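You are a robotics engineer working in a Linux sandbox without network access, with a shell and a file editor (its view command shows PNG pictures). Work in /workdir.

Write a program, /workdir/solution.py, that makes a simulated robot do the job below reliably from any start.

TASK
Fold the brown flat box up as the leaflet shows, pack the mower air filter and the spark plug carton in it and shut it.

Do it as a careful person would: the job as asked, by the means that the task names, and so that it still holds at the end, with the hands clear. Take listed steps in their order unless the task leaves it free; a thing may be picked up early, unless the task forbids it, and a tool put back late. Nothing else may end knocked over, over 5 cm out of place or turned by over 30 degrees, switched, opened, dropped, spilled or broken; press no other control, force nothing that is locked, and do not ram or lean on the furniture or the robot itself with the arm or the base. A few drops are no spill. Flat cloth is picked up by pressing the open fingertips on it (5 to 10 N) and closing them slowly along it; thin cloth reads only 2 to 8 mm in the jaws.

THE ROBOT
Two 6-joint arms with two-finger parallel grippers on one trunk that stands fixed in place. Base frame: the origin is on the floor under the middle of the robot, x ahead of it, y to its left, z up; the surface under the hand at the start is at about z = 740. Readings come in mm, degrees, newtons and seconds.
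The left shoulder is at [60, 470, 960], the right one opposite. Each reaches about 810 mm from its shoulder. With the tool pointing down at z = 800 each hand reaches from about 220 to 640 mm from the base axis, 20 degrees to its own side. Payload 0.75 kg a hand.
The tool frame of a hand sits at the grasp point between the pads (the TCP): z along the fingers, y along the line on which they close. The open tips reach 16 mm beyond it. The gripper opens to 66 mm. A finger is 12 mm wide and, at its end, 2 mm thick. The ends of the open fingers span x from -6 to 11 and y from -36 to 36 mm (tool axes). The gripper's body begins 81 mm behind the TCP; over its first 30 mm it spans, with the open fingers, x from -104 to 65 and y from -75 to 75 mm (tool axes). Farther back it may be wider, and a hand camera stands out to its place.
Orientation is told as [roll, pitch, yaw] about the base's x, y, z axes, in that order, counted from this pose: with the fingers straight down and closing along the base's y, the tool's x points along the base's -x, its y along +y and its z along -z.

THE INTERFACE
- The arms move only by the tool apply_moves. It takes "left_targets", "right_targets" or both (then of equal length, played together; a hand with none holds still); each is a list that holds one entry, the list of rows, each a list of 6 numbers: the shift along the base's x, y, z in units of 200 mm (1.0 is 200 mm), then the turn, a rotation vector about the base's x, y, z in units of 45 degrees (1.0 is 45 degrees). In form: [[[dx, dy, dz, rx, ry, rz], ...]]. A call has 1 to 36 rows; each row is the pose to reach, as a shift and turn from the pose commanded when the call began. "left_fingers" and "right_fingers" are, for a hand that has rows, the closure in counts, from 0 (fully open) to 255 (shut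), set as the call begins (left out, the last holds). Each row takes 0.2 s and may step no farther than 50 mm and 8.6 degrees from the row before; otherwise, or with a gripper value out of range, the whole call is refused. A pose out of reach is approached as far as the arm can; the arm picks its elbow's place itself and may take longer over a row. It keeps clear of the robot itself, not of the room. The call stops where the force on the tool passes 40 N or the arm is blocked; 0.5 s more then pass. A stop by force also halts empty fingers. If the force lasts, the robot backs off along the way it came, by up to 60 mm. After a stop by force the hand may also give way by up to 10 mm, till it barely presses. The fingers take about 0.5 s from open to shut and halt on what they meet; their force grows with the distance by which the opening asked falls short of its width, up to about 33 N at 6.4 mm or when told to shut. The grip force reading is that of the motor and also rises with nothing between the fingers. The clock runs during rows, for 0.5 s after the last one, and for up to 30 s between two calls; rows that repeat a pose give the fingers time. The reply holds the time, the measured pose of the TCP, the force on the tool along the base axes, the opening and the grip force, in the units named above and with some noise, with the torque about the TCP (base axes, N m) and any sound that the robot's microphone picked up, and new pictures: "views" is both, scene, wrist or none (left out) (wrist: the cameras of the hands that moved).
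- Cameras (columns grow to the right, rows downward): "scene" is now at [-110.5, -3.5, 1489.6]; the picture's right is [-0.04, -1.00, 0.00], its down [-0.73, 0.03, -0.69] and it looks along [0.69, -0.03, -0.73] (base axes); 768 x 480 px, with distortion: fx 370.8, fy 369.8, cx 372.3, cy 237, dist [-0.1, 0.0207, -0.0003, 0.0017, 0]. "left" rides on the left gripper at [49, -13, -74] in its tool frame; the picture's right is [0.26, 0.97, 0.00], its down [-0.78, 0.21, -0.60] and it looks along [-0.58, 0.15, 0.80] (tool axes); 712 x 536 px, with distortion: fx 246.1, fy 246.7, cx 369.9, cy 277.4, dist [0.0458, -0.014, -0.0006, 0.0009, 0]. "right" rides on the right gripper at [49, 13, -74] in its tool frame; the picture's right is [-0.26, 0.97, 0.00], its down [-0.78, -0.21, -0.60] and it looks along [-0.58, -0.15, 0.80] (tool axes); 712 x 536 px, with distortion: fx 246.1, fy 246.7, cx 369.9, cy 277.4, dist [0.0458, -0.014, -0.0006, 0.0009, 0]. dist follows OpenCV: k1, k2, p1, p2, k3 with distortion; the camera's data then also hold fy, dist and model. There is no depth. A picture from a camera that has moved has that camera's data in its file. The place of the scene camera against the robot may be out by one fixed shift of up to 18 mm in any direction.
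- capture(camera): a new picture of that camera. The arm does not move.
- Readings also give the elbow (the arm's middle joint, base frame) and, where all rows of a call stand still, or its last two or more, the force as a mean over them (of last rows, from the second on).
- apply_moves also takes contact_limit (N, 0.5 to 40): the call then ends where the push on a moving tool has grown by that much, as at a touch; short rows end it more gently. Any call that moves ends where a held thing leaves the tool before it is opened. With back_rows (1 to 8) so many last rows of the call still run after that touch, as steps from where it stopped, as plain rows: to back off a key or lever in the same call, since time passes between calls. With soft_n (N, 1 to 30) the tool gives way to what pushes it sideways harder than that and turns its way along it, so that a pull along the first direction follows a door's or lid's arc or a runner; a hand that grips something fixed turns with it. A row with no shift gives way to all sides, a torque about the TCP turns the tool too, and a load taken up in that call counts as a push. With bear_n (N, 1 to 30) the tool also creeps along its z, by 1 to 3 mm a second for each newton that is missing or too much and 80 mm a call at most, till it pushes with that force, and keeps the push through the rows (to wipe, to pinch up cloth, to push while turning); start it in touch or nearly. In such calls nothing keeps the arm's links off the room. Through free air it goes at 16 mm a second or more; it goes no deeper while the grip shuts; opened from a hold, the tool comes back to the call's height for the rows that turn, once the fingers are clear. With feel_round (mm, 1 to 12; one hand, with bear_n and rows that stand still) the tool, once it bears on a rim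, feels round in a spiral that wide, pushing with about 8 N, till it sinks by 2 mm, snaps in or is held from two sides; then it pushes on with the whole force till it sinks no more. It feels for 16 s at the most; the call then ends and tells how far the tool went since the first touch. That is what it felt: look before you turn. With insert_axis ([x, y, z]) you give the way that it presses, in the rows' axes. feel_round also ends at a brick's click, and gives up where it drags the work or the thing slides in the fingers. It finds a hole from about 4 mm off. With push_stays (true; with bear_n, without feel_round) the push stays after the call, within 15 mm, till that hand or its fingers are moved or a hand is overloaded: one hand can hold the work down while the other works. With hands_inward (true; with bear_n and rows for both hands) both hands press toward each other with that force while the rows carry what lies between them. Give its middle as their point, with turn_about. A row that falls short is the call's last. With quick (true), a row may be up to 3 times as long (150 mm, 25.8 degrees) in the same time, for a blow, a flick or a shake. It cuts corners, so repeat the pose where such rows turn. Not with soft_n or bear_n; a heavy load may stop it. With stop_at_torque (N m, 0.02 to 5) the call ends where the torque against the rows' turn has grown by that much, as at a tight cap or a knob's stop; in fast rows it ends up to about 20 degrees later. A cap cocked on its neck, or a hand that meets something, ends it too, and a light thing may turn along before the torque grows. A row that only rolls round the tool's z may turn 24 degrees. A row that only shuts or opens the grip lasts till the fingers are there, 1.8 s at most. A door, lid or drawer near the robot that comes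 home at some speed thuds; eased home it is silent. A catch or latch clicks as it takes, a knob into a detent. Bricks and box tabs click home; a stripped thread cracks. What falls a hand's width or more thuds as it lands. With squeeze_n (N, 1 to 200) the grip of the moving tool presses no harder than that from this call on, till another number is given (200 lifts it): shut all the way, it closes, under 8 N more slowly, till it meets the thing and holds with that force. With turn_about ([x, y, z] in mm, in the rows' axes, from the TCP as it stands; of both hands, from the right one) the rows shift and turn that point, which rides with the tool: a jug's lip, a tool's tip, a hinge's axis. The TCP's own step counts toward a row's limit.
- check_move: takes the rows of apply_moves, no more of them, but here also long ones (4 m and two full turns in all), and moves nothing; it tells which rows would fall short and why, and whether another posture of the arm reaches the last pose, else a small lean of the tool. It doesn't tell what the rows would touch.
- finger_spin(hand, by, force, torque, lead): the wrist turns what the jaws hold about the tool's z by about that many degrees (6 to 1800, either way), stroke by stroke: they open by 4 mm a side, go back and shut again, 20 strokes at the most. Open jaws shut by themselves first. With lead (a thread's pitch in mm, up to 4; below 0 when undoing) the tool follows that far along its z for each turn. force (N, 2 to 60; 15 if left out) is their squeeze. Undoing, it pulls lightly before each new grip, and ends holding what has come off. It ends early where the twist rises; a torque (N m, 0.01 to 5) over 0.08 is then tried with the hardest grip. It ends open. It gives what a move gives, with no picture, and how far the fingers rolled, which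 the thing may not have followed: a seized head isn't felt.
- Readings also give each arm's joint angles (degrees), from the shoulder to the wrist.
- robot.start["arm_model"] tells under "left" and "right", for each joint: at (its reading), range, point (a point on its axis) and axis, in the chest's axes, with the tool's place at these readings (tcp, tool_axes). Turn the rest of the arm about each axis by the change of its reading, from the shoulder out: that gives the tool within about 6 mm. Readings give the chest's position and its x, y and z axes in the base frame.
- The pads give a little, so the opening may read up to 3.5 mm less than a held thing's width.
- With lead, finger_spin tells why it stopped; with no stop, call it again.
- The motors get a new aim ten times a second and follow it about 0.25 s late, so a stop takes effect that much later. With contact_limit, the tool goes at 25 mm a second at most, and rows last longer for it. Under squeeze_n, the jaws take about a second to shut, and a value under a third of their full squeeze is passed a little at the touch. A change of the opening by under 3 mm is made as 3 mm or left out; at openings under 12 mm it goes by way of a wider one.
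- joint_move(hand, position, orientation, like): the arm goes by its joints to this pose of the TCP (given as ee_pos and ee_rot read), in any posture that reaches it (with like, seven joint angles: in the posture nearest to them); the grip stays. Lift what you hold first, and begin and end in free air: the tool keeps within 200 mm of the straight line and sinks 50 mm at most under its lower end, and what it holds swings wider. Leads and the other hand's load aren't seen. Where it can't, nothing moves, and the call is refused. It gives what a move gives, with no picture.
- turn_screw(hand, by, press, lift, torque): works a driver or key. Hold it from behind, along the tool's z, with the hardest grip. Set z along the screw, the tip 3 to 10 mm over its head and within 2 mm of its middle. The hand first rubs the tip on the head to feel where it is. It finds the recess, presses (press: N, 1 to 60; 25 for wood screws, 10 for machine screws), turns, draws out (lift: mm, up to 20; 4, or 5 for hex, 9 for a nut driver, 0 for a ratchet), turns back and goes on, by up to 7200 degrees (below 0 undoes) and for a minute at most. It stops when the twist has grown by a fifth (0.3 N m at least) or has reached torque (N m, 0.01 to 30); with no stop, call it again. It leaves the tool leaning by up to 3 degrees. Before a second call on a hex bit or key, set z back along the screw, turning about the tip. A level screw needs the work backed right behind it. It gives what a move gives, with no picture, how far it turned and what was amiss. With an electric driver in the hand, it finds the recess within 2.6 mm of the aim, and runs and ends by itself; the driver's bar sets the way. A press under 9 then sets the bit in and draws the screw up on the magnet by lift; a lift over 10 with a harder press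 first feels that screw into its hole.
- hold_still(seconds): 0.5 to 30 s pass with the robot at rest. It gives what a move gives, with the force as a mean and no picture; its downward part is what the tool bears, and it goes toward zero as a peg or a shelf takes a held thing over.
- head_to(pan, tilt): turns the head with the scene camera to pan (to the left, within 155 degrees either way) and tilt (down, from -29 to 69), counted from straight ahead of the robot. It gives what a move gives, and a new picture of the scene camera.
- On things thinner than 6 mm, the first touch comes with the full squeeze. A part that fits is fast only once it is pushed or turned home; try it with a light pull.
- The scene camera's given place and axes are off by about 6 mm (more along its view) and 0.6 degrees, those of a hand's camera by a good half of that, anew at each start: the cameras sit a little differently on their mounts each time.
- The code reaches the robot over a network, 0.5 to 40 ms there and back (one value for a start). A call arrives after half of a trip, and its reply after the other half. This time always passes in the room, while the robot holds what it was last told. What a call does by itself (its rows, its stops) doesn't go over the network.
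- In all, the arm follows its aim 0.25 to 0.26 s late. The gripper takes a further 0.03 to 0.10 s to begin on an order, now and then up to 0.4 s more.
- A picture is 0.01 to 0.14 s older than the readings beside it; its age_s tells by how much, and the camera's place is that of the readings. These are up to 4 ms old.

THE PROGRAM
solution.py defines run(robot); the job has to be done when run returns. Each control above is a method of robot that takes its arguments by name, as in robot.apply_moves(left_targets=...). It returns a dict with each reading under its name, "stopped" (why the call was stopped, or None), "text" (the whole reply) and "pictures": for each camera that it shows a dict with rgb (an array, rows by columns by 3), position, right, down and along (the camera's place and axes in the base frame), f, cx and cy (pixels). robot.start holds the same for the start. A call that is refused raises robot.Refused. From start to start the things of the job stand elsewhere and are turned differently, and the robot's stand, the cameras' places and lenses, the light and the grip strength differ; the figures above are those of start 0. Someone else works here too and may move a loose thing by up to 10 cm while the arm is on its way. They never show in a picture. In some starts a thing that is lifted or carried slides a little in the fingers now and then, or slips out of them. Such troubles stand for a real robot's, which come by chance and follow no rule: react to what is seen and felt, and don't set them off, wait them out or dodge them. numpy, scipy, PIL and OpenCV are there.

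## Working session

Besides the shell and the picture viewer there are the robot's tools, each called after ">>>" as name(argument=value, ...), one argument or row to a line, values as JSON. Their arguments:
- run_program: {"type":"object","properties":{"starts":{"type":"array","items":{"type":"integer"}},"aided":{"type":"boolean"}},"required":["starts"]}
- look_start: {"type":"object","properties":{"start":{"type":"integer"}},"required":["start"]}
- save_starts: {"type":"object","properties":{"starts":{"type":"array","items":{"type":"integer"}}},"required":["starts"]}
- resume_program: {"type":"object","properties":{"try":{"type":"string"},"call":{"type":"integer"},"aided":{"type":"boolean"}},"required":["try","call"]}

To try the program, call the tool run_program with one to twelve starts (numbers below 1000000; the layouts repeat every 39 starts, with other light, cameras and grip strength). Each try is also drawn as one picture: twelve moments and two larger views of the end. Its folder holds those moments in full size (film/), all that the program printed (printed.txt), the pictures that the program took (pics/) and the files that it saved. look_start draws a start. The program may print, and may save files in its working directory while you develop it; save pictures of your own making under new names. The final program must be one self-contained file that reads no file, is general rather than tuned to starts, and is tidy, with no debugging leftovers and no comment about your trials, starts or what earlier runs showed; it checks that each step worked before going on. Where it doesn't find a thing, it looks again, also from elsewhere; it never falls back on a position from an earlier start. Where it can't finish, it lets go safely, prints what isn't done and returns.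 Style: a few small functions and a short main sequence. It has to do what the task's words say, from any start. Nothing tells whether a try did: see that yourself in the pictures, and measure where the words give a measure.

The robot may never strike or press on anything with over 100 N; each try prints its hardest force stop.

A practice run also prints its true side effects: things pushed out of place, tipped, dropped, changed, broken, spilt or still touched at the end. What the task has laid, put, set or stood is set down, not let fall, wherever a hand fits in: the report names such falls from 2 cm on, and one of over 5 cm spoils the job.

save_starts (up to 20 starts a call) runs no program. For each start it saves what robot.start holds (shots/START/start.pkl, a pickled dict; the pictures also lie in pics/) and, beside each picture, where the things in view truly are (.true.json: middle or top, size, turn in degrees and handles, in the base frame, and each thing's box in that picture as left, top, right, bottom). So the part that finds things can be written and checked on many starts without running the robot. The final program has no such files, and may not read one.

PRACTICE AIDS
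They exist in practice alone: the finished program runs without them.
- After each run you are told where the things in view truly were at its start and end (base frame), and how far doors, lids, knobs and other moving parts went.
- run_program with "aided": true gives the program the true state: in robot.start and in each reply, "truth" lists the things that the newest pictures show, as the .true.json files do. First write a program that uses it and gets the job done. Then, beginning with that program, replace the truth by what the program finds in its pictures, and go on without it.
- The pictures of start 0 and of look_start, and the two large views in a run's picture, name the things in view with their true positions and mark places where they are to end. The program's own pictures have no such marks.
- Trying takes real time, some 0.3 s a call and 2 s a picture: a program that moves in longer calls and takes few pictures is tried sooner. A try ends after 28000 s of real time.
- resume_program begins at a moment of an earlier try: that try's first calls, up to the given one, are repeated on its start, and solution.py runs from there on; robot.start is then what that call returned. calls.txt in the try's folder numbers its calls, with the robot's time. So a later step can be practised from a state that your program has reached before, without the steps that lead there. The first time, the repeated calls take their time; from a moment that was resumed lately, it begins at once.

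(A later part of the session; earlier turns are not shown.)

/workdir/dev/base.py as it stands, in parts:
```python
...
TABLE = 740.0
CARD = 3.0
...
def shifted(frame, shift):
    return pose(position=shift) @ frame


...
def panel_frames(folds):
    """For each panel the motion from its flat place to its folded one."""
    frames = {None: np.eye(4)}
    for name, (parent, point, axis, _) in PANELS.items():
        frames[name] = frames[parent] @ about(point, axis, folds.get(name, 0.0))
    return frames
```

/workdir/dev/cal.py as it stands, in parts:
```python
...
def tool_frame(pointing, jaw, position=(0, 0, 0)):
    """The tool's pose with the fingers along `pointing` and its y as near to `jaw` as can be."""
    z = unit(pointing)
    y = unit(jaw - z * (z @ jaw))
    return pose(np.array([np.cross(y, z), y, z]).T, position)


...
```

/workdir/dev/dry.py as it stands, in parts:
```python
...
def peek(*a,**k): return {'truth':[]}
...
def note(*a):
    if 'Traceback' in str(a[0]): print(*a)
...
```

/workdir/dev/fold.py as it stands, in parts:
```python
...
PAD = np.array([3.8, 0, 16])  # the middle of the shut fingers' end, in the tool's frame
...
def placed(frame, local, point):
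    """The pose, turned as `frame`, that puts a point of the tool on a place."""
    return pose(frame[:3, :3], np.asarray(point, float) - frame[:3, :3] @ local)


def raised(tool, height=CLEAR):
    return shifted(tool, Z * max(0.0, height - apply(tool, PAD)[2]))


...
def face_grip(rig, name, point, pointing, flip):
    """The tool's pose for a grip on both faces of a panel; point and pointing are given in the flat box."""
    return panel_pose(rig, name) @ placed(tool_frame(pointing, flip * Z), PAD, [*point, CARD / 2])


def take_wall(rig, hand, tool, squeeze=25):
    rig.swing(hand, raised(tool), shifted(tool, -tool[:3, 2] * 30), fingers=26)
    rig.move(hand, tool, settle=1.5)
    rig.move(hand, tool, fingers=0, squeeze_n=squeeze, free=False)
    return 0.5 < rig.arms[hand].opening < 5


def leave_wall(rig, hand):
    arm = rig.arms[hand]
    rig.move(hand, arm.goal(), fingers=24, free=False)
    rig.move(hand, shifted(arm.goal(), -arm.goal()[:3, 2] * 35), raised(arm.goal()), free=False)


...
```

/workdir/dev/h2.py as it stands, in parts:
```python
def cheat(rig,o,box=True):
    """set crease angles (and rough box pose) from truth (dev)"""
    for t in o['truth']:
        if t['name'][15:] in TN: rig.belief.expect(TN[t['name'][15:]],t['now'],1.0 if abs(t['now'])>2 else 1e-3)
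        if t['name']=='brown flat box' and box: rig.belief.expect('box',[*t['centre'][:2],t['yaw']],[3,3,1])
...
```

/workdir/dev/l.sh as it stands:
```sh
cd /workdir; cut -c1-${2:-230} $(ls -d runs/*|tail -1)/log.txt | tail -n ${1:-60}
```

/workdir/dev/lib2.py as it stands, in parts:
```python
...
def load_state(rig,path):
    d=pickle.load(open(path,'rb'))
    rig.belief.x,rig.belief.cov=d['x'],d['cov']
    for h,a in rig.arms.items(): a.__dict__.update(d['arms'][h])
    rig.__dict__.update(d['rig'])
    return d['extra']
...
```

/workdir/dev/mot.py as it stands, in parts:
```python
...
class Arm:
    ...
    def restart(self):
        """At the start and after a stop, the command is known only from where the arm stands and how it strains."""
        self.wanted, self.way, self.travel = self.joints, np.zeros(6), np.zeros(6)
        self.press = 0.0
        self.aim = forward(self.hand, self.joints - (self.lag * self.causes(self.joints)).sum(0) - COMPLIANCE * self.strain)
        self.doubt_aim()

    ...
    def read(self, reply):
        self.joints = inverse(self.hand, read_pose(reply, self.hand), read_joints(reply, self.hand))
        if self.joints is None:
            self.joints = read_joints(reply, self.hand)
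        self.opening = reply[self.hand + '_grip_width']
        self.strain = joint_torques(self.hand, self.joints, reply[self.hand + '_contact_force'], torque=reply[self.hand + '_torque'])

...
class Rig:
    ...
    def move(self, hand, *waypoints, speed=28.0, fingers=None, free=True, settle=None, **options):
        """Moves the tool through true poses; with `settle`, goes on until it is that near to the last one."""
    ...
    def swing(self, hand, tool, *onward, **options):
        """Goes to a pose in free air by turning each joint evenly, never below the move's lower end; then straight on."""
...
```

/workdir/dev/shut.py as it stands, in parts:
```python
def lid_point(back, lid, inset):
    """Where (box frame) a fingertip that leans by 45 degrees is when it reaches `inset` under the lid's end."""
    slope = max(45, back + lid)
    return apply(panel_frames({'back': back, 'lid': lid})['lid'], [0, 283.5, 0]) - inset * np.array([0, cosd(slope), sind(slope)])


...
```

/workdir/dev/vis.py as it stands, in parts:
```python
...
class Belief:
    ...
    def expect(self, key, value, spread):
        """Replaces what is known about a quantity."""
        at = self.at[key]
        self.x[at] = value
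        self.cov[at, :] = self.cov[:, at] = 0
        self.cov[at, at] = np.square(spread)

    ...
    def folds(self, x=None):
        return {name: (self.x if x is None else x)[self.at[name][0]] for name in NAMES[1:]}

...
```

```bash
cd /workdir; cat dev/fold.py dev/front.py dev/shut.py dev/h2.py dev/lib2.py dev/e23.py
```

```text
# ---------------------------------------------------------------- handling card

PAD = np.array([3.8, 0, 16])  # the middle of the shut fingers' end, in the tool's frame
CLEAR = TABLE + 110  # a height for the fingertips that clears the box while its lid lies flat


def sind(degrees):
    return np.sin(np.radians(degrees))


def cosd(degrees):
    return np.cos(np.radians(degrees))


def tip(opening, finger):
    """The end of one finger (-1 or 1) in the tool's frame."""
    return PAD + Y * finger * (opening / 2 + 2)


def placed(frame, local, point):
    """The pose, turned as `frame`, that puts a point of the tool on a place."""
    return pose(frame[:3, :3], np.asarray(point, float) - frame[:3, :3] @ local)


def raised(tool, height=CLEAR):
    return shifted(tool, Z * max(0.0, height - apply(tool, PAD)[2]))


def crease_frame(name, along=0.0):
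    """A frame on a flat panel's crease, in the box's frame: x points out over the panel, z up."""
    _, point, axis, _ = PANELS[name]
    outward = np.cross(Z, axis)
    return pose(np.array([outward, np.cross(Z, outward), Z]).T, point + np.abs(axis) * along)


def panel_pose(rig, name, **folds):
    """The motion from a panel's place in the flat box to its place in the room."""
    return rig.belief.box() @ panel_frames({**rig.belief.folds(), **folds})[name]


def bearing(force):
    """Options of a move that keeps pressing straight down."""
    return dict(press=force, bear_n=force, push_stays=True, insert_axis=[0, 0, -1])


def bear(rig, hand, tool, contact, force, opening):
    """Sets a point of the tool down on what lies under it at this pose, and bears on it."""
    arm = rig.arms[hand]
    arm.contact = contact
    rig.swing(hand, raised(tool), shifted(tool, Z * 30), fingers=opening)
    rig.move(hand, shifted(tool, Z * 6), settle=2.0)
    rig.move(hand, tool, speed=3, free=False)
    rig.move(hand, tool, press=force)


def lift_off(rig, hand, height=45.0):
    """Ends a press by going straight up."""
    arm = rig.arms[hand]
    rig.move(hand, shifted(arm.goal(), Z * height), speed=10, free=False)
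    arm.restart()


def watch(rig, hand, creases=(), angles=(), spread=(6, 6, 2)):
    rig.belief.loosen('box', spread)
    n = rig.look(hand, (28, 16, 9, 5, 3), creases, angles)
    cl(rig, hand)
    return n


def pivot(arm, axis, degrees):
    """Poses that turn the tool about the point with which it bears."""
    start = arm.goal()
    return [about(apply(start, arm.contact), axis, degrees * share) @ start for share in np.linspace(0, 1, 5)[1:]]


def hold_down(rig, hand, point, lean, force):
    """Presses the shut fingers, leaning toward their own arm, on a point of the box's bottom plane."""
    frame = tool_frame([0, -SIDE[hand] * sind(lean), -cosd(lean)], -SIDE[hand] * -X)
    tool = rig.belief.box() @ placed(frame, PAD, [*point, CARD])
    bear(rig, hand, tool, PAD, force, 0)
    rig.move(hand, tool, **bearing(force))


def jaw_span(width, inset, lean, angle):
    """The opening at which leaning jaws, whose inner tip stands `inset` inside a crease, hold its panel at this angle."""
    reach = np.linspace(0, width, 50)
    x, z = inset + reach * cosd(angle) + CARD / 2 * sind(angle), reach * sind(angle) - CARD / 2 * (1 + cosd(angle))
    touched = z * cosd(lean) - x * sind(lean) > -2
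    return (x * cosd(lean) + z * sind(lean))[touched].max(initial=0)


def pinch(rig, name, along, width, wanted):
    """Raises a panel with the left hand: the inner fingertip holds the card down inside the crease, the outer finger
    bears on the panel's edge, and the hand leans over and shuts. It folds so far that `wanted` degrees may stay."""
    arm, angle = rig.arms['left'], rig.belief[name]
    flat = angle < 5
    inset = min(60 - width, 12) if flat else min(0.92 * width, 57 - width * cosd(angle))
    lean, top = (-2.8, 18) if flat else (-1.0, np.interp(inset, [18, 34], [49, 35]))
    force, squeeze = (24, 16) if flat else (21, 13)
    crease = rig.C = rig.belief.box() @ crease_frame(name, along)
    flip = np.sign(crease_frame(name)[:2, 0].sum())

    def standing(lean, opening):
        arm.contact = tip(opening, -flip)
        return crease @ placed(tool_frame([sind(lean), 0, -cosd(lean)], flip * X), arm.contact, [-inset - 2, 0, CARD / 2])

    span = jaw_span(width, inset, lean, angle)
    bear(rig, 'left', standing(lean, min(span + 9, 66)), arm.contact, force, min(span + 9, 66))
    rig.move('left', standing(lean, span), fingers=span - 6, squeeze_n=squeeze, speed=3, **bearing(force))
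    last = max(jaw_span(width, inset, top, wanted / 0.6) - 2, 0)
    for _ in range(9):
        before, upright = arm.opening, lean < top
        lean, opening = min(lean + (21 if flat else 12.5), top), max(arm.opening - 10, last)
        rig.move('left', standing(lean, (arm.opening + opening) / 2), fingers=opening, squeeze_n=squeeze if upright else 20, speed=8, **bearing(force))
        if lean == top and (arm.opening < last + 4 or arm.opening > before - 2 or angle < 18):
            break
    peek(rig, 'left', f'last {last:.1f}')
    rig.robot.hold_still(seconds=12 if arm.opening < 0.5 * width else 3)
    rig.move('left', standing(lean, arm.opening), **bearing(7))
    for share in (0.33, 0.67, 1.0)[0 if arm.opening < 35 else 2 * flat or 1:]:
        opening = arm.opening + (66 - arm.opening) * share
        rig.move('left', standing(top + (15 - top) * share, opening), fingers=opening, speed=10, **bearing(7))
    lift_off(rig, 'left', 20)
    rig.move('left', raised(standing(0, 66)))


def crease_up(rig, name, along, width, wanted):
    """Pinches a panel up, again and again, until it rests at about `wanted` degrees."""
    for _ in range(7):
        if rig.belief[name] >= wanted - 4:
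            return
        pinch(rig, name, along, width, wanted)
        watch(rig, 'left', [name], np.arange(0, 120, 3.0))
    raise Trouble(f'the {name} does not stay up')


def face_grip(rig, name, point, pointing, flip):
    """The tool's pose for a grip on both faces of a panel; point and pointing are given in the flat box."""
    return panel_pose(rig, name) @ placed(tool_frame(pointing, flip * Z), PAD, [*point, CARD / 2])


def take_wall(rig, hand, tool, squeeze=25):
    rig.swing(hand, raised(tool), shifted(tool, -tool[:3, 2] * 30), fingers=26)
    rig.move(hand, tool, settle=1.5)
    rig.move(hand, tool, fingers=0, squeeze_n=squeeze, free=False)
    return 0.5 < rig.arms[hand].opening < 5


def leave_wall(rig, hand):
    arm = rig.arms[hand]
    rig.move(hand, arm.goal(), fingers=24, free=False)
    rig.move(hand, shifted(arm.goal(), -arm.goal()[:3, 2] * 35), raised(arm.goal()), free=False)


def carry_box(rig, x, y, yaw):
    """Slides the box to a place by its far side wall."""
    tool = face_grip(rig, 'side+', (120, 0), -X, -1)
    note('grip', take_wall(rig, 'left', tool))
    box = rig.belief.box()
    rig.move('left', *[between(box, pose(turn(Z, yaw), [x, y, TABLE]), share) @ inv(box) @ tool for share in (0.25, 0.5, 0.75, 1)], speed=8, settle=1.5)
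    rig.belief.expect('box', [x, y, yaw], [3, 3, 2])
    leave_wall(rig, 'left')
    watch(rig, 'left')


def fold_ear(rig, name, over=160):
    s, end = (1 if name[-1] == '+' else -1), (1 if name.startswith('back') else -1)
    arm, start = rig.arms['left'], rig.belief[name]
    crease = panel_pose(rig, 'side' + name[-1]) @ crease_frame(name)

    def arc(tool, first, last):
        return [about(crease[:3, 3], -crease[:3, 1], a - start) @ tool for a in np.linspace(first, last, int(abs(last - first) / 10) + 2)]
    grips = [face_grip(rig, name, (s * 121, end * 110), -s * X, flip) for flip in (1, -1)]
    tool = min(grips, key=lambda tool: abs(inverse('left', arc(tool, start, over / 2)[-1])[5]))
    rig.C = rig.belief.box()
    note('grip', take_wall(rig, 'left', tool))
    rig.move('left', *arc(tool, start, over), speed=10, free=False)
    peek(rig, 'left')
    rig.robot.hold_still(seconds=15)
    rig.move('left', *arc(tool, over, 0.56 * over), speed=10, free=False)
    rig.belief.expect(name, 0.56 * over, 5)
    leave_wall(rig, 'left')
    watch(rig, 'left')


def chain_point(front, upper, inset):
    """A point (box frame) on the inner wall's outer face, `inset` from its edge, at these angles of the front
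    wall and of the two creases above it together."""
    rim = np.clip(upper - 13, upper / 2, 93)
    return apply(panel_frames({'front': front, 'rim': rim, 'inner': upper - rim})['inner'], [0, -184.7 + inset, 0])


def raise_front(rig):
    arm, box = rig.arms['right'], rig.belief.box()
    rig.C = box

    def at(point):
        return box @ placed(tool_frame([0, sind(45), -cosd(45)], Y), PAD - Y * 33, point)

    bear(rig, 'right', at([0, -196, 1.5]), tip(66, -1), 3, 66)
    rig.move('right', at([0, -180, 1.5]), speed=4, press=3)
    rig.move('right', *[at(chain_point(a, 8 + a / 6, min(5 + a / 4, 15))) for a in range(10, 90, 10)], speed=8, free=False)
    peek(rig, 'scene')
    rig.move('right', at([0, -190, 75]), free=False, speed=15)
    peek(rig, 'right')


def roll_front(rig):
    arm, box = rig.arms['right'], rig.belief.box()

    def at(point, lean=45, opening=66):
        return box @ placed(tool_frame([0, sind(lean), -cosd(lean)], Y), PAD + Y * opening / 2, point)

    rig.move('right', at([0, -185, 100]), at([0, -175, 62]), at(chain_point(45, 0, 10)))
    rig.move('right', *[at(chain_point(a, a / 4, 8)) for a in (60, 70, 80, 88)], speed=8, free=False)
    peek(rig, 'scene')
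    arm.contact = tip(66, 1)
    for upper, lean, press in ((40, 40, 4), (60, 32, 8), (80, 22, 11), (100, 10, 12)):
        rig.move('right', at(chain_point(88, upper, 4 + upper / 10), lean), speed=8, press=press)
        peek(rig, 'scene')
    save_state(rig, 'f')
    for upper, lean in ((110, 8), (125, 6), (140, 0), (160, 0)):
        point = chain_point(90, upper, 14)
        opening = point[1] + 83.5
        arm.contact = tip(opening, 1)
        rig.move('right', at(point, lean, opening), fingers=opening, squeeze_n=200, speed=6, press=min(12, (175 - upper) / 4))
        peek(rig, 'right')
        if upper == 125:
            lift_off(rig, 'left')
            rig.swing('left', raised(rig.arms['left'].goal()), park('left'))
    rig.move('right', at([0, -78, 17], 0, 0), fingers=0, speed=6, free=False)
    note([l for l in rig.reply['text'].splitlines() if l.split(':')[0] not in rig.reply])
    peek(rig, 'right')
    rig.move('right', arm.goal(), fingers=30, free=False)
    peek(rig, 'right')
    rig.move('right', raised(arm.goal()))
    watch(rig, 'right')


def lid_point(back, lid, inset):
    """Where (box frame) a fingertip that leans by 45 degrees is when it reaches `inset` under the lid's end."""
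    slope = max(45, back + lid)
    return apply(panel_frames({'back': back, 'lid': lid})['lid'], [0, 283.5, 0]) - inset * np.array([0, cosd(slope), sind(slope)])


def shut_lid(rig):
    box = rig.C = rig.belief.box()
    lid0 = rig.belief['lid']

    def at(point, lean=45):
        return box @ placed(tool_frame([0, -sind(lean), -cosd(lean)], Y), PAD + Y * 33, point)

    grip = face_grip(rig, 'side-', (-121, -25), [cosd(35), sind(35), 0], -1)
    note('grip', take_wall(rig, 'right', grip))
    rig.swing('left', raised(at(lid_point(0, lid0, -25) + Y * 15), TABLE + 160), at(lid_point(0, lid0, -25) + Y * 15), at(lid_point(0, lid0, 35) + Y * 15), fingers=66)
    rig.move('left', *[at(lid_point(a, lid0, 35)) for a in (0, 10, 20, 30, 40)], speed=10, free=False)
    peek(rig)
    rig.move('left', *[at(lid_point(a, lid0, 35 - (a - 40) / 5)) for a in (50, 60, 70, 80, 92)], speed=12, free=False)
    peek(rig)
    for lid in (35, 45, 52, 58):
        rig.move('left', at(lid_point(92, lid, 25)), speed=8, free=False)
        peek(rig)
    save_state(rig, 'm')
    rig.move('right', grip, fingers=24, free=False)
    rig.move('right', shifted(grip, -grip[:3, 2] * 45), shifted(grip, [0, -130, 90]), free=False)
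    peek(rig, 'right')
    for lid in (66, 72, 78, 84, 90):
        rig.move('left', at(lid_point(90, lid, 25)), speed=6, free=False)
        peek(rig)
    rig.move('left', at(lid_point(90, 90, 25)), **bearing(12))
    peek(rig)
    lift_off(rig, 'left', 60)
    peek(rig)
    rig.robot.hold_still(seconds=5)
    peek(rig, 'right')

def cheat(rig,o,box=True):
    """set crease angles (and rough box pose) from truth (dev)"""
    for t in o['truth']:
        if t['name'][15:] in TN: rig.belief.expect(TN[t['name'][15:]],t['now'],1.0 if abs(t['now'])>2 else 1e-3)
        if t['name']=='brown flat box' and box: rig.belief.expect('box',[*t['centre'][:2],t['yaw']],[3,3,1])
def cl(rig,hand):
    o=LOG[-1]['reply']
    if 'truth' not in o: return
    cheat(rig,o);n=rig.belief.update(hand,View(o['pictures'][hand]),o,(10,5,3,3))
    LOG[-1]['cheat']=(rig.belief.x.copy(),rig.belief.cov.copy())
    note('  cheat',n,rig.belief['box'])

import pickle,os
np.set_printoptions(precision=1,suppress=True,linewidth=220)
LOG=[];KD=[];SEEN={};BEL={}
def told(rig,hand):
    arm=rig.arms[hand];C=getattr(rig,'C',None)
    if C is None: C=rig.belief.box()
    T=inv(C)@arm.tool();G=inv(C)@arm.goal()
    tips=apply(T,[[0,-arm.opening/2,16],[0,arm.opening/2,16]])
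    note(hand[0],'tips',*(tips if arm.opening>1 else tips[:1]),'z',(T[:3,2]*57.3).round(1),'err',(T-G)[:3,3],'P',round(arm.press),'F',(np.array(rig.reply[hand+'_contact_force'])@C[:3,:3]).round(),'w',arm.opening,rig.reply[hand+'_grasp_force'],'t',rig.reply['clock'],rig.reply.get('heard') or '')
TXT=open('log.txt','w')
def note(*a):
    print(*a,file=TXT); TXT.flush()
TN={'right side':'side+','left side':'side-','front wall':'front','wall top':'rim','inner wall':'inner','back wall':'back','lid':'lid','lid flap':'flap',
 'right front ear':'front ear+','left front ear':'front ear-','right back ear':'back ear+','left back ear':'back ear-','right lid wing':'wing+','left lid wing':'wing-'}
def tru(o):
    f={TN[t['name'][15:]]:t['now'] for t in o.get('truth',[]) if t['name'][15:] in TN}
    b=[t for t in o.get('truth',[]) if t['name']=='brown flat box']
    return (f"{b[0]['centre']} {b[0]['yaw']:.0f} t{b[0]['tilt']} " if b else '')+' '.join(f'{k}={f[k]:.1f}' for k in NAMES if k in f and abs(f[k]-SEEN.get(k,0))>0.3 and not SEEN.update({k:f[k]}))
def keep_look(rig,camera,reply,before,agreed):
    b=rig.belief
    LOG.append(dict(camera=camera,reply=reply,before=before,after=(b.x.copy(),b.cov.copy())))
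    note('LOOK',len(LOG)-1,camera,agreed,b.last[3:] if agreed else '',b['box'],' '.join(f'{k}={v:.0f}' for k,v in b.folds().items() if abs(v-BEL.get(k,0))>0.7 and not BEL.update({k:v})),'| TRUE',tru(reply))
def peek(rig,camera='scene',tag=''):
    o={**rig.reply,**rig.robot.capture(camera=camera)};b=rig.belief
    LOG.append(dict(camera=camera,reply=o,before=(b.x.copy(),b.cov.copy()),after=(b.x.copy(),b.cov.copy())))
    note('PEEK',len(LOG)-1,tag,o['clock'],tru(o))
    return o
def dump():
    pickle.dump(LOG,open('log.pkl','wb'));pickle.dump(KD,open('kd.pkl','wb'))
def save_state(rig,name,**extra):
    d=dict(x=rig.belief.x,cov=rig.belief.cov,arms={h:{k:v for k,v in a.__dict__.items() if k!='belief'} for h,a in rig.arms.items()},extra=extra,rig={k:v for k,v in rig.__dict__.items() if k not in('robot','reply','belief','arms')})
    pickle.dump(d,open(f'state_{name}.pkl','wb'));note('STATE',name,'calls',rig.robot.n,'clock',rig.reply['clock'])
def load_state(rig,path):
    d=pickle.load(open(path,'rb'))
    rig.belief.x,rig.belief.cov=d['x'],d['cov']
    for h,a in rig.arms.items(): a.__dict__.update(d['arms'][h])
    rig.__dict__.update(d['rig'])
    return d['extra']
class Counted:
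    def __init__(s,r): s.r=r;s.n=0;s.start=r.start;s.Refused=r.Refused
    def __getattr__(s,k):
        f=getattr(s.r,k)
        def g(*a,**kw):
            s.n+=1;return f(*a,**kw)
        return g
def run(robot):
    import traceback
    rig=Rig(Counted(robot))
    try: main(rig)
    except Exception: note(traceback.format_exc())
    dump()
def main(rig):
    load_state(rig,'/workdir/runs/044_start4/state_m.pkl')
    for arm in rig.arms.values(): arm.read(rig.robot.start);arm.restart()
    rig.move('left',raised(rig.arms['left'].goal(),TABLE+200))
    o=peek(rig);cheat(rig,o)
    shut_lid(rig)
```

>>> resume_program(
  try="runs/044_start4",
  call=609,
  aided=true,
)

```text
start 4: the program ran to its end; ended at 1181 s after 38 calls; force stops 0; side effects: none; picture: runs/045_start4/film.png
truly, at the start (base frame, mm): brown flat box middle [303.0, 89.0, 741.0], turned 20.0 degrees; mower air filter middle [387.0, -162.0, 750.0], turned -9.0 degrees; brown flat box inside top [302.0, 91.0, 743.0], turned 20.0 degrees; spark plug carton middle [323.0, -303.0, 751.0], turned -81.0 degrees; brown flat box right side middle [412.0, 129.0, 741.0], turned to 0.0 degrees (shut 90.0, open 0.0); brown flat box front wall middle [340.0, -11.0, 741.0], turned to -0.0 degrees (shut 90.0, open 0.0); brown flat box wall top middle [349.0, -37.0, 741.0], turned to -0.0 degrees (shut 90.0, open 0.0); brown flat box right front ear middle [449.0, 28.0, 741.0], turned to -0.0 degrees (shut 90.0, open 0.0); brown flat box back wall middle [266.0, 189.0, 741.0], turned to -0.0 degrees (shut 90.0, open 0.0); brown flat box inner wall middle [359.0, -62.0, 741.0], turned to -0.0 degrees (shut 90.0, open 0.0); brown flat box left side middle [194.0, 49.0, 741.0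], turned to 0.0 degrees (shut 90.0, open 0.0); brown flat box right back ear middle [375.0, 228.0, 741.0], turned to 0.0 degrees (shut 90.0, open 0.0); brown flat box left front ear middle [231.0, -52.0, 741.0], turned to -0.0 degrees (shut 90.0, open 0.0); leaflet middle [635.0, 157.0, 873.0], turned -86.0 degrees; brown flat box lid middle [231.0, 284.0, 741.0], turned to -0.0 degrees (shut 90.0, open 0.0); brown flat box right lid wing middle [330.0, 323.0, 741.0], turned to 0.0 degrees (shut 90.0, open 0.0)
truly, at the end (base frame, mm): brown flat box middle [435.0, 64.0, 742.0], turned 0.0 degrees; mower air filter middle [387.0, -162.0, 750.0], turned -9.0 degrees; brown flat box inside top [435.0, 65.0, 743.0], turned 0.0 degrees; spark plug carton middle [323.0, -303.0, 751.0], turned -81.0 degrees; brown flat box wall top middle [435.0, -15.0, 791.0], turned to 81.4 degrees (shut 90.0, open 0.0); brown flat box inner wall middle [435.0, -11.0, 767.0], turned to 97.6 degrees (shut 90.0, open 0.0); brown flat box front wall middle [435.0, -18.0, 766.0], turned to 89.5 degrees (shut 90.0, open 0.0); brown flat box right side middle [527.0, 64.0, 766.0], turned to 88.8 degrees (shut 90.0, open 0.0); brown flat box left side middle [343.0, 63.0, 766.0], turned to 88.9 degrees (shut 90.0, open 0.0); brown flat box right back ear middle [500.0, 142.0, 767.0], turned to 88.5 degrees (shut 90.0, open 0.0); brown flat box left back ear middle [371.0, 142.0, 766.0], turned to 89.1 degrees (shut 90.0, open 0.0); brown flat box back wall middle [435.0, 170.0, 741.0], turned to -0.0 degrees (shut 90.0, open 0.0); leaflet middle [635.0, 157.0, 873.0], turned -86.0 degrees; brown flat box lid middle [435.0, 261.0, 779.0], turned to 29.5 degrees (shut 90.0, open 0.0); brown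 flat box right lid wing middle [519.0, 254.0, 797.0], turned to 101.3 degrees (shut 90.0, open 0.0); brown flat box left lid wing middle [348.0, 254.0, 797.0], turned to 89.3 degrees (shut 90.0, open 0.0)
truly, parts that move: brown flat box right side turns from 90 (shut) to 0 (open) degrees: 0 at the start, 0 to 88.8 on the way, 88.8 at the end; brown flat box front wall turns from 90 (shut) to 0 (open) degrees: -0 at the start, -0 to 89.5 on the way, 89.5 at the end; brown flat box wall top turns from 90 (shut) to 0 (open) degrees: -0 at the start, -0 to 81.4 on the way, 81.4 at the end; brown flat box right front ear turns from 90 (shut) to 0 (open) degrees: -0 at the start, -0 to -0 on the way, -0 at the end; brown flat box back wall turns from 90 (shut) to 0 (open) degrees: -0 at the start, -0.2 to 10.7 on the way, -0 at the end; brown flat box inner wall turns from 90 (shut) to 0 (open) degrees: -0 at the start, -0 to 97.6 on the way, 97.6 at the end; brown flat box left side turns from 90 (shut) to 0 (open) degrees: 0 at the start, 0 to 88.9 on the way, 88.9 at the end; brown flat box right back ear turns from 90 (shut) to 0 (open) degrees: 0 at the start, 0 to 88.5 on the way, 88.5 at the end
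```

```bash
cd /workdir; dev/l.sh 250 220 | grep -v "P 7 F\|cheat"
```

```text
l tips [  3.7 -92.7 225. ] [  3.6 -46.1 179. ] z [  0.5 -40.3 -40.8] err [ 2.  -0.6  2. ] P 0 F [ 0.  1. -4.] w 65.5 0.0 t 1134.4 
PEEK 0  1134.4 [434.0, 62.0, 742.0] 0 t0 front=89.5 rim=81.4 inner=97.6 lid=21.4 side+=88.8 back ear+=88.5 wing+=101.4 side-=88.9 back ear-=89.1 wing-=89.3
r tips [-79.  -38.6  64.2] [-105.8  -38.6   63.5] z [  1.4  33.4 -46.5] err [0.  0.3 6. ] P 0 F [1. 2. 3.] w 26.8 0.0 t 1137.1 
r tips [-78.4 -21.9  33.4] [-105.2  -22.1   32.8] z [  0.9  32.7 -47. ] err [ 0.4 -0.1 -0.1] P 0 F [-6. -7.  1.] w 26.8 0.0 t 1139.5 
r tips [-90.6 -21.7  33.1] [-92.9 -21.7  33.1] z [  0.9  32.8 -47. ] err [ 0.3  0.2 -0.1] P 0 F [-4. -5.  4.] w 2.3 29.2 t 1140.5 
grip True
l tips [  2.5 218.7  83.4] [  2.5 264.7  36.8] z [ -0.5 -40.8 -40.3] err [-1.2  1.3  5.6] P 0 F [-3.  1.  2.] w 65.5 0.1 t 1145.4 
l tips [  5.8 130.1 180.8] [  5.6 176.9 134.4] z [  0.2 -40.4 -40.7] err [ 1.8 -0.  -1.6] P 0 F [-1.  1. -6.] w 65.9 0.5 t 1149.5 
PEEK 1  1149.5 [435.0, 63.0, 742.0] 0 t0 back=10.7 lid=58.3 flap=99.2
l tips [  3.7 -15.6 212.5] [  3.6  30.8 166.4] z [  0.2 -40.4 -40.7] err [-0.2  0.7 -2.8] P 0 F [-6.  4. -0.] w 65.5 0.1 t 1153.3 
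PEEK 2  1153.3 [435.0, 63.0, 742.0] 0 t0 back=-0.1 lid=29.6
l tips [  4.1 -42.4 196.6] [  4.1   4.1 150.5] z [  0.3 -40.3 -40.7] err [ 0.2  0.2 -3.3] P 0 F [-7.  5.  1.] w 65.5 0.1 t 1155.2 
PEEK 3  1155.2 [435.0, 63.0, 742.0] 0 t0 
l tips [  3.6 -59.  182.6] [  3.8 -12.3 136.6] z [  0.3 -40.2 -40.8] err [-0.2  0.4 -2.5] P 0 F [-6.  6.  1.] w 65.5 0.1 t 1156.9 
PEEK 4  1156.9 [435.0, 63.0, 742.0] 0 t0 
l tips [  3.7 -69.5 170.7] [  3.7 -22.9 124.7] z [  0.3 -40.3 -40.8] err [-0.2 -0.  -2.5] P 0 F [-6.  5.  2.] w 65.5 0.0 t 1158.5 
PEEK 5  1158.5 [435.0, 63.0, 742.0] 0 t0 
l tips [  3.9 -75.8 159.7] [  4.  -29.2 113.6] z [  0.4 -40.3 -40.7] err [ 0.   1.1 -2.4] P 0 F [-5.  5.  1.] w 65.5 0.1 t 1160.0 
PEEK 6  1160.0 [435.0, 63.0, 742.0] 0 t0 
STATE m calls 19 clock 1160.0
r tips [-79.7 -19.   34.4] [-103.6  -19.1   33.8] z [  0.9  33.3 -46.7] err [0.5 2.7 0.9] P 0 F [-2. -2.  2.] w 23.9 0.0 t 1161.1 
r tips [ -76.8 -150.7  124.5] [-100.7 -150.6  124.2] z [  0.8  32.7 -47. ] err [3.3 1.3 1.2] P 0 F [ 4.  5. -3.] w 23.9 0.1 t 1163.7 
PEEK 7  1163.7 [435.0, 64.0, 742.0] 0 t0 
l tips [  3.1 -80.6 148. ] [  3.3 -33.9 102. ] z [  0.2 -40.2 -40.8] err [-0.7  0.8 -2.2] P 0 F [-7.  5.  1.] w 65.5 0.0 t 1165.2 
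PEEK 8  1165.2 [435.0, 64.0, 742.0] 0 t0 
l tips [  2.8 -86.4 135.6] [  3.  -39.9  89.6] z [  0.2 -40.3 -40.7] err [-1.  -0.1 -2.2] P 0 F [-5.  5.  2.] w 65.5 0.0 t 1166.7 
PEEK 9  1166.7 [435.0, 64.0, 742.0] 0 t0 
l tips [  3.2 -89.3 121.6] [  3.4 -42.7  75.7] z [  0.2 -40.2 -40.8] err [-0.5  0.6 -3.2] P 0 F [-6.  5.  2.] w 65.5 0.0 t 1168.3 
PEEK 10  1168.3 [435.0, 64.0, 742.0] 0 t0 
l tips [  3.1 -90.9 109.3] [  3.4 -44.3  63.3] z [  0.2 -40.2 -40.8] err [-0.6  1.3 -2.3] P 0 F [-5.  5.  2.] w 65.5 0.0 t 1169.8 
PEEK 11  1169.8 [435.0, 64.0, 742.0] 0 t0 
l tips [  3.1 -92.3  97.3] [  3.3 -45.6  51.3] z [  0.3 -40.2 -40.8] err [-0.7  0.8 -0.9] P 0 F [-5.  4.  3.] w 65.5 0.0 t 1171.3 
PEEK 12  1171.3 [435.0, 64.0, 742.0] 0 t0 
l tips [ -0.5 -88.3  65. ] [ -0.1 -40.8  19.9] z [ -0.2 -39.4 -41.6] err [ -4.    5.  -32.6] P 12 F [ 2. -1.  2.] w 65.5 0.0 t 1172.7 
PEEK 13  1172.7 [435.0, 64.0, 742.0] 0 t0 
l tips [  2.4 -92.1 131.8] [  2.3 -45.4  85.9] z [  0.1 -40.2 -40.9] err [ -1.5   0.9 -26.4] P 0 F [-0.  0. -4.] w 65.5 0.2 t 1175.0 
PEEK 14  1175.0 [435.0, 64.0, 742.0] 0 t0 
PEEK 15  1175.0 [435.0, 64.0, 742.0] 0 t0 
```

View /workdir/runs/045_start4/film.png

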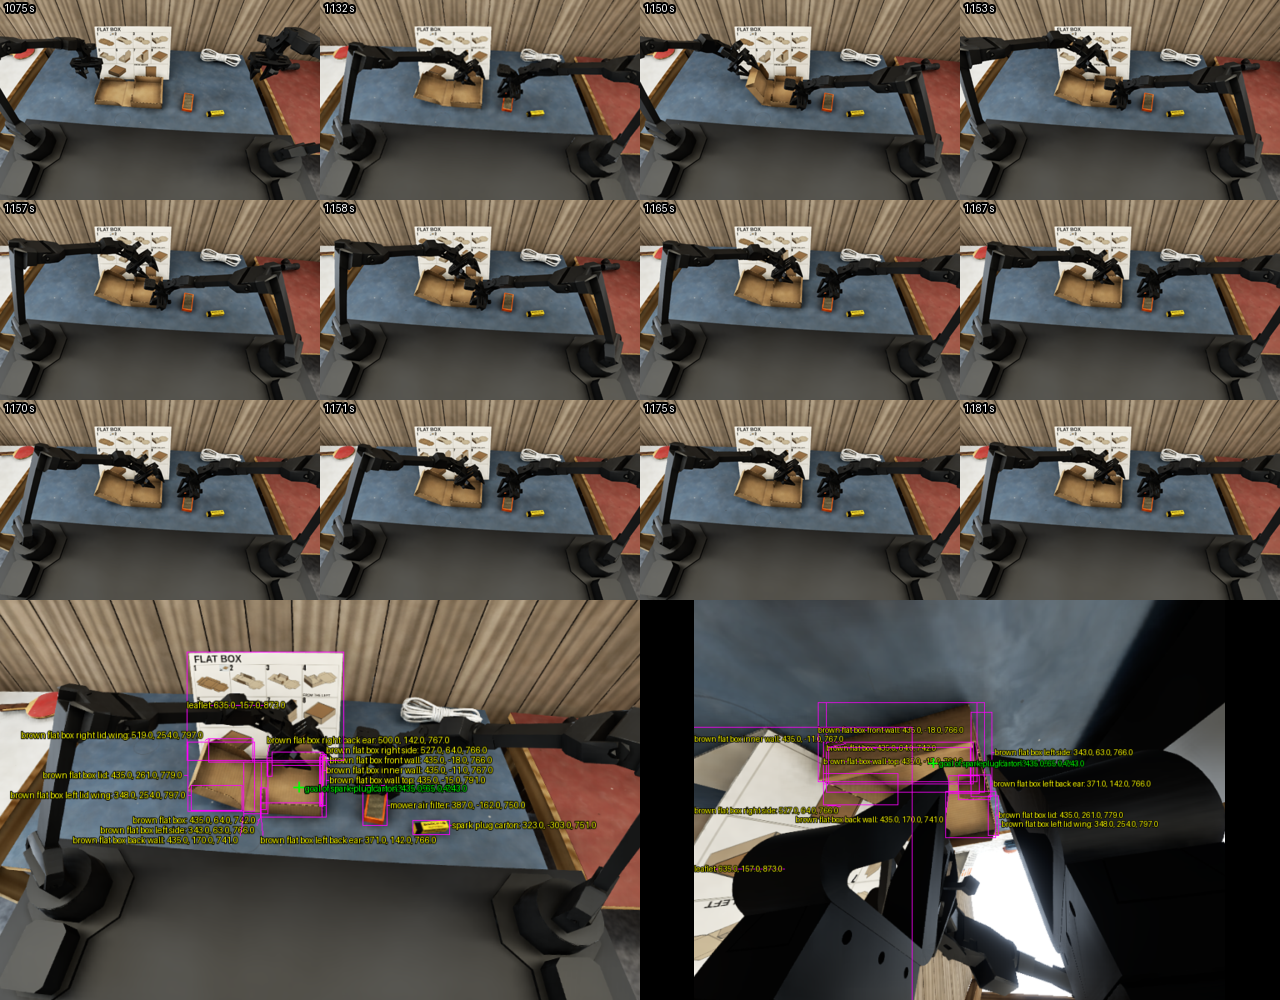

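```bash
cd /workdir
cat dev/dry.py dev/b.sh dev/e22.py
python3 - <<'E'
import re
s=open('/workdir/dev/shut.py').read()
s=s.replace('''def shut_lid(rig):
    box = rig.C = rig.belief.box()
    lid0 = rig.belief['lid']
''','''def lift_lid(rig, angle=45, share=0.7):
    """Takes the upright flap and pulls the lid and the back wall up together."""
    box, flap = rig.belief.box(), rig.belief['flap']
    note('grip', take_wall(rig, 'left', face_grip(rig, 'flap', (0, 297), -Y, -1)))

    def at(back, pull):
        grip = placed(tool_frame(-Y, -Z), PAD, [0, 297, CARD / 2])
        frames = panel_frames({'back': back, 'flap': flap - (1 - share) * back})
        return shifted(box @ frames['flap'] @ grip, (box @ frames['lid'])[:3, 1] * pull)

    rig.move('left', *[at(a, 2) for a in np.linspace(0, angle, 7)], speed=12, free=False)
    peek(rig)
    rest = 0.58 * (angle - 14)
    rig.move('left', *[at(a, 0) for a in np.linspace(angle, rest, 4)], speed=12, free=False)
    peek(rig)
    leave_wall(rig, 'left')
    rig.belief.expect('back', rest, 4)
    peek(rig)


def shut_lid(rig):
    box = rig.C = rig.belief.box()
    lid0 = 0
''')
s=s.replace('''    rig.swing('left', raised(at(lid_point(0, lid0, -25) + Y * 15), TABLE + 160), at(lid_point(0, lid0, -25) + Y * 15), at(lid_point(0, lid0, 35) + Y * 15), fingers=66)
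    rig.move('left', *[at(lid_point(a, lid0, 35)) for a in (0, 10, 20, 30, 40)], speed=10, free=False)
''','''    lift_lid(rig)
    back = rig.belief['back']
    rig.swing('left', raised(at(lid_point(back, 0, -25) + Y * 15), TABLE + 160), at(lid_point(back, 0, -25) + Y * 15), at(lid_point(back, 0, 35) + Y * 15), fingers=66)
    rig.move('left', *[at(lid_point(a, lid0, 35)) for a in (back, 30, 40)], speed=10, free=False)
''')
open('/workdir/dev/shut.py','w').write(s)
E
cat > dev/e24.py <<'E'
def main(rig):
    load_state(rig,'/workdir/runs/043_start4/state_k.pkl')
    for arm in rig.arms.values(): arm.read(rig.robot.start);arm.restart()
    o=peek(rig);cheat(rig,o)
    shut_lid(rig)
E
dev/b.sh h2 fold front shut e24
```

```text
# dry run of solution.py against an ideal kinematic robot (no pictures): finds exceptions and reach trouble
import sys,os,numpy as np,pickle
os.chdir('/workdir/tmp');src=open('/workdir/solution.py').read();exec(src)
class Fake:
    class Refused(Exception): pass
    def __init__(s): s.start=pickle.load(open('/workdir/shots/4/start.pkl','rb'))
    def __getattr__(s,k): return lambda *a,**kw: {**s.start,'stopped':None,'text':'','truth':[]}
def play(self,courses,fingers=None,free=True,press=0,**o):
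    for h,c in courses.items():
        self.arms[h].rows(c,press);self.arms[h].joints=c[-1]
        if fingers and h in fingers: self.arms[h].opening=fingers[h] or min(self.arms[h].opening,45 if 'bear_n' in o else 2)
    return True
Rig.play=play;Rig.look=lambda *a,**k:100
def raw(rig,hand,motions,fingers=None,**o):
    a=rig.arms[hand];c=a.solve([m@a.tool() for m in motions])
    if c is None: raise Trouble('raw')
    a.joints=a.wanted=c[-1]
def peek(*a,**k): return {'truth':[]}
def probe(*a): return ''
def cl(*a): pass
def watch(rig,hand,creases=(),*a,**k):
    for c in creases: rig.belief.expect(c,rig.belief[c]*2.2+10,1)
def note(*a):
    if 'Traceback' in str(a[0]): print(*a)
run(Fake());print('dry ok')
#!/bin/bash
cd /workdir/dev; cat base.py vis.py mot.py cal.py $(for f in "$@"; do echo $f.py; done) lib2.py > ../solution.py; python3 -c "compile(open('/workdir/solution.py').read(),'s','exec')"
def main(rig):
    load_state(rig,'/workdir/runs/042_start4/state_i.pkl')
    crease_up(rig,'wing-',221,41.3,88)
    save_state(rig,'j')
    crease_up(rig,'flap',0,40.8,101)
    save_state(rig,'k')
```

```bash
cd /workdir; python3 - <<'E'
s=open('/workdir/dev/e24.py').read()
s=s.replace("    o=peek(rig);cheat(rig,o)\n","    o=peek(rig);cheat(rig,o);note(rig.belief.folds())\n    if not o['truth']: rig.belief.expect('flap',99,1)\n")
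open('/workdir/dev/e24.py','w').write(s)
E
dev/b.sh h2 fold front shut e24; python3 dev/dry.py; head -20 runs/044_start4/log.txt | cut -c1-220
```

```text
dry ok
PEEK 0  1074.5 [432.0, 61.0, 742.0] 0 t0 rim=81.4 inner=97.6 flap=99.5 side+=88.8 back ear+=88.5 wing+=101.4 side-=88.8 back ear-=89.1 wing-=89.3
l tips [ 15.6  79.4 249.5] [ 81.1  79.8 249.1] z [ -0.4  -0.9 -57.3] err [-3.1 -7.2  6.8] P 0 F [-2. -7.  0.] w 65.5 0.0 t 1077.3 
r tips [-73.7 -37.   66.3] [-99.2 -37.2  65.6] z [  0.9  33.2 -46.7] err [6.2 1.9 8.1] P 0 F [0. 0. 3.] w 25.6 0.0 t 1082.9 
r tips [-79.8 -22.1  32.8] [-105.4  -22.    32.3] z [  1.   32.8 -46.9] err [-0.4 -0.2 -0.6] P 0 F [-4. -5.  3.] w 25.6 0.2 t 1085.3 
r tips [-90.1 -19.9  33.9] [-92.1 -19.9  33.8] z [  1.2  33.  -46.8] err [1.  1.9 0.7] P 0 F [-4. -6.  3.] w 2.0 29.9 t 1086.3 
grip True
l tips [ -0.4 250.9  77.8] [ -2.7 297.2  31.6] z [ -0.2 -40.5 -40.5] err [-5.3  0.4 -0.1] P 0 F [3. 0. 2.] w 65.5 0.1 t 1090.0 
l tips [  3.6 251.   52.9] [  3.6 297.2   6.5] z [  0.2 -40.6 -40.4] err [-0.3  0.5 -1.2] P 0 F [-5.  1.  3.] w 65.5 0.1 t 1092.5 
l tips [  3.4 251.   49.5] [  3.2 296.9   3.1] z [ -0.1 -40.7 -40.3] err [-0.5  0.4  1.4] P 0 F [-11.   2.  10.] w 65.2 0.0 t 1093.6 
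l tips [  3.4 251.3  49. ] [  3.2 296.8   3.2] z [ -0.1 -40.7 -40.4] err [-0.5  0.5  1.2] P 3 F [-7.  2. 10.] w 64.6 0.1 t 1094.5 
l tips [  6.4 239.5  49.3] [  5.9 285.8   3.1] z [  0.6 -40.5 -40.6] err [2.2 6.  1.4] P 3 F [-3.  9.  8.] w 65.5 0.0 t 1096.4 
l tips [  8.  166.5 175.4] [  8.  212.9 129.1] z [  1.2 -40.5 -40.6] err [3.8 4.4 3.1] P 0 F [-1.  3.  0.] w 65.5 0.0 t 1100.5 
PEEK 1  1100.5 [434.0, 61.0, 741.0] -1 t0 front=89.5 lid=56.0
l tips [  3.7   8.6 220.2] [  3.1  55.2 174.2] z [  0.4 -40.3 -40.8] err [-0.5  0.5 -2.1] P 0 F [-6.  5.  0.] w 65.5 0.0 t 1104.5 
PEEK 2  1104.5 [434.0, 61.0, 742.0] -1 t0 lid=21.4
l tips [  3.8 -21.7 208.7] [  3.5  25.  162.8] z [  0.4 -40.2 -40.8] err [-0.3  1.9 -2.7] P 0 F [-6.  4.  0.] w 65.5 0.1 t 1106.4 
PEEK 3  1106.4 [434.0, 61.0, 742.0] 0 t0 
l tips [  3.9 -49.9 189.8] [  3.9  -3.1 144. ] z [  0.4 -40.1 -40.9] err [-0.   1.4 -2.9] P 0 F [-6.  5.  1.] w 65.5 0.0 t 1108.3 
PEEK 4  1108.3 [434.0, 62.0, 742.0] 0 t0 
l tips [  3.6 -65.5 174. ] [  3.4 -18.7 128.1] z [  0.4 -40.1 -40.9] err [-0.4  1.3 -2.6] P 0 F [-6.  5.  1.] w 65.5 0.0 t 1110.1 
```

>>> resume_program(
  try="runs/043_start4",
  call=566,
  aided=true,
)

```text
start 4: the program ran to its end; ended at 1140 s after 48 calls; force stops 0; side effects: none; picture: runs/046_start4/film.png
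truly, at the start (base frame, mm): brown flat box middle [303.0, 89.0, 741.0], turned 20.0 degrees; mower air filter middle [387.0, -162.0, 750.0], turned -9.0 degrees; brown flat box inside top [302.0, 91.0, 743.0], turned 20.0 degrees; spark plug carton middle [323.0, -303.0, 751.0], turned -81.0 degrees; brown flat box right side middle [412.0, 129.0, 741.0], turned to 0.0 degrees (shut 90.0, open 0.0); brown flat box front wall middle [340.0, -11.0, 741.0], turned to -0.0 degrees (shut 90.0, open 0.0); brown flat box wall top middle [349.0, -37.0, 741.0], turned to -0.0 degrees (shut 90.0, open 0.0); brown flat box right front ear middle [449.0, 28.0, 741.0], turned to -0.0 degrees (shut 90.0, open 0.0); brown flat box back wall middle [266.0, 189.0, 741.0], turned to -0.0 degrees (shut 90.0, open 0.0); brown flat box inner wall middle [359.0, -62.0, 741.0], turned to -0.0 degrees (shut 90.0, open 0.0); brown flat box left side middle [194.0, 49.0, 741.0], turned to 0.0 degrees (shut 90.0, open 0.0); brown flat box right back ear middle [375.0, 228.0, 741.0], turned to 0.0 degrees (shut 90.0, open 0.0); brown flat box left front ear middle [231.0, -52.0, 741.0], turned to -0.0 degrees (shut 90.0, open 0.0); leaflet middle [635.0, 157.0, 873.0], turned -86.0 degrees; brown flat box lid middle [231.0, 284.0, 741.0], turned to -0.0 degrees (shut 90.0, open 0.0); brown flat box right lid wing middle [330.0, 323.0, 741.0], turned to 0.0 degrees (shut 90.0, open 0.0)
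truly, at the end (base frame, mm): brown flat box middle [436.0, 62.0, 741.0], turned 0.0 degrees; mower air filter middle [387.0, -162.0, 750.0], turned -9.0 degrees; brown flat box inside top [436.0, 64.0, 743.0], turned 0.0 degrees; spark plug carton middle [323.0, -303.0, 751.0], turned -81.0 degrees; brown flat box wall top middle [436.0, -16.0, 791.0], turned to 81.4 degrees (shut 90.0, open 0.0); brown flat box inner wall middle [436.0, -13.0, 767.0], turned to 97.6 degrees (shut 90.0, open 0.0); brown flat box front wall middle [436.0, -20.0, 766.0], turned to 89.5 degrees (shut 90.0, open 0.0); brown flat box left side middle [344.0, 62.0, 766.0], turned to 88.9 degrees (shut 90.0, open 0.0); brown flat box right side middle [528.0, 62.0, 766.0], turned to 88.8 degrees (shut 90.0, open 0.0); brown flat box left back ear middle [371.0, 141.0, 767.0], turned to 89.1 degrees (shut 90.0, open 0.0); brown flat box right back ear middle [500.0, 141.0, 767.0], turned to 88.5 degrees (shut 90.0, open 0.0); brown flat box back wall middle [436.0, 168.0, 744.0], turned to 5.8 degrees (shut 90.0, open 0.0); leaflet middle [635.0, 157.0, 873.0], turned -86.0 degrees; brown flat box lid middle [435.0, 269.0, 752.0], turned to -1.4 degrees (shut 90.0, open 0.0); brown flat box right lid wing middle [519.0, 271.0, 771.0], turned to 101.4 degrees (shut 90.0, open 0.0); brown flat box left lid wing middle [348.0, 270.0, 771.0], turned to 89.3 degrees (shut 90.0, open 0.0)
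truly, parts that move: brown flat box right side turns from 90 (shut) to 0 (open) degrees: 0 at the start, 0 to 88.8 on the way, 88.8 at the end; brown flat box front wall turns from 90 (shut) to 0 (open) degrees: -0 at the start, -0 to 89.5 on the way, 89.5 at the end; brown flat box wall top turns from 90 (shut) to 0 (open) degrees: -0 at the start, -0 to 81.4 on the way, 81.4 at the end; brown flat box right front ear turns from 90 (shut) to 0 (open) degrees: -0 at the start, -0 to -0 on the way, -0 at the end; brown flat box back wall turns from 90 (shut) to 0 (open) degrees: -0 at the start, -0.2 to 34.6 on the way, 5.8 at the end; brown flat box inner wall turns from 90 (shut) to 0 (open) degrees: -0 at the start, -0 to 97.6 on the way, 97.6 at the end; brown flat box left side turns from 90 (shut) to 0 (open) degrees: 0 at the start, 0 to 88.9 on the way, 88.9 at the end; brown flat box right back ear turns from 90 (shut) to 0 (open) degrees: 0 at the start, 0 to 88.5 on the way, 88.5 at the end
```

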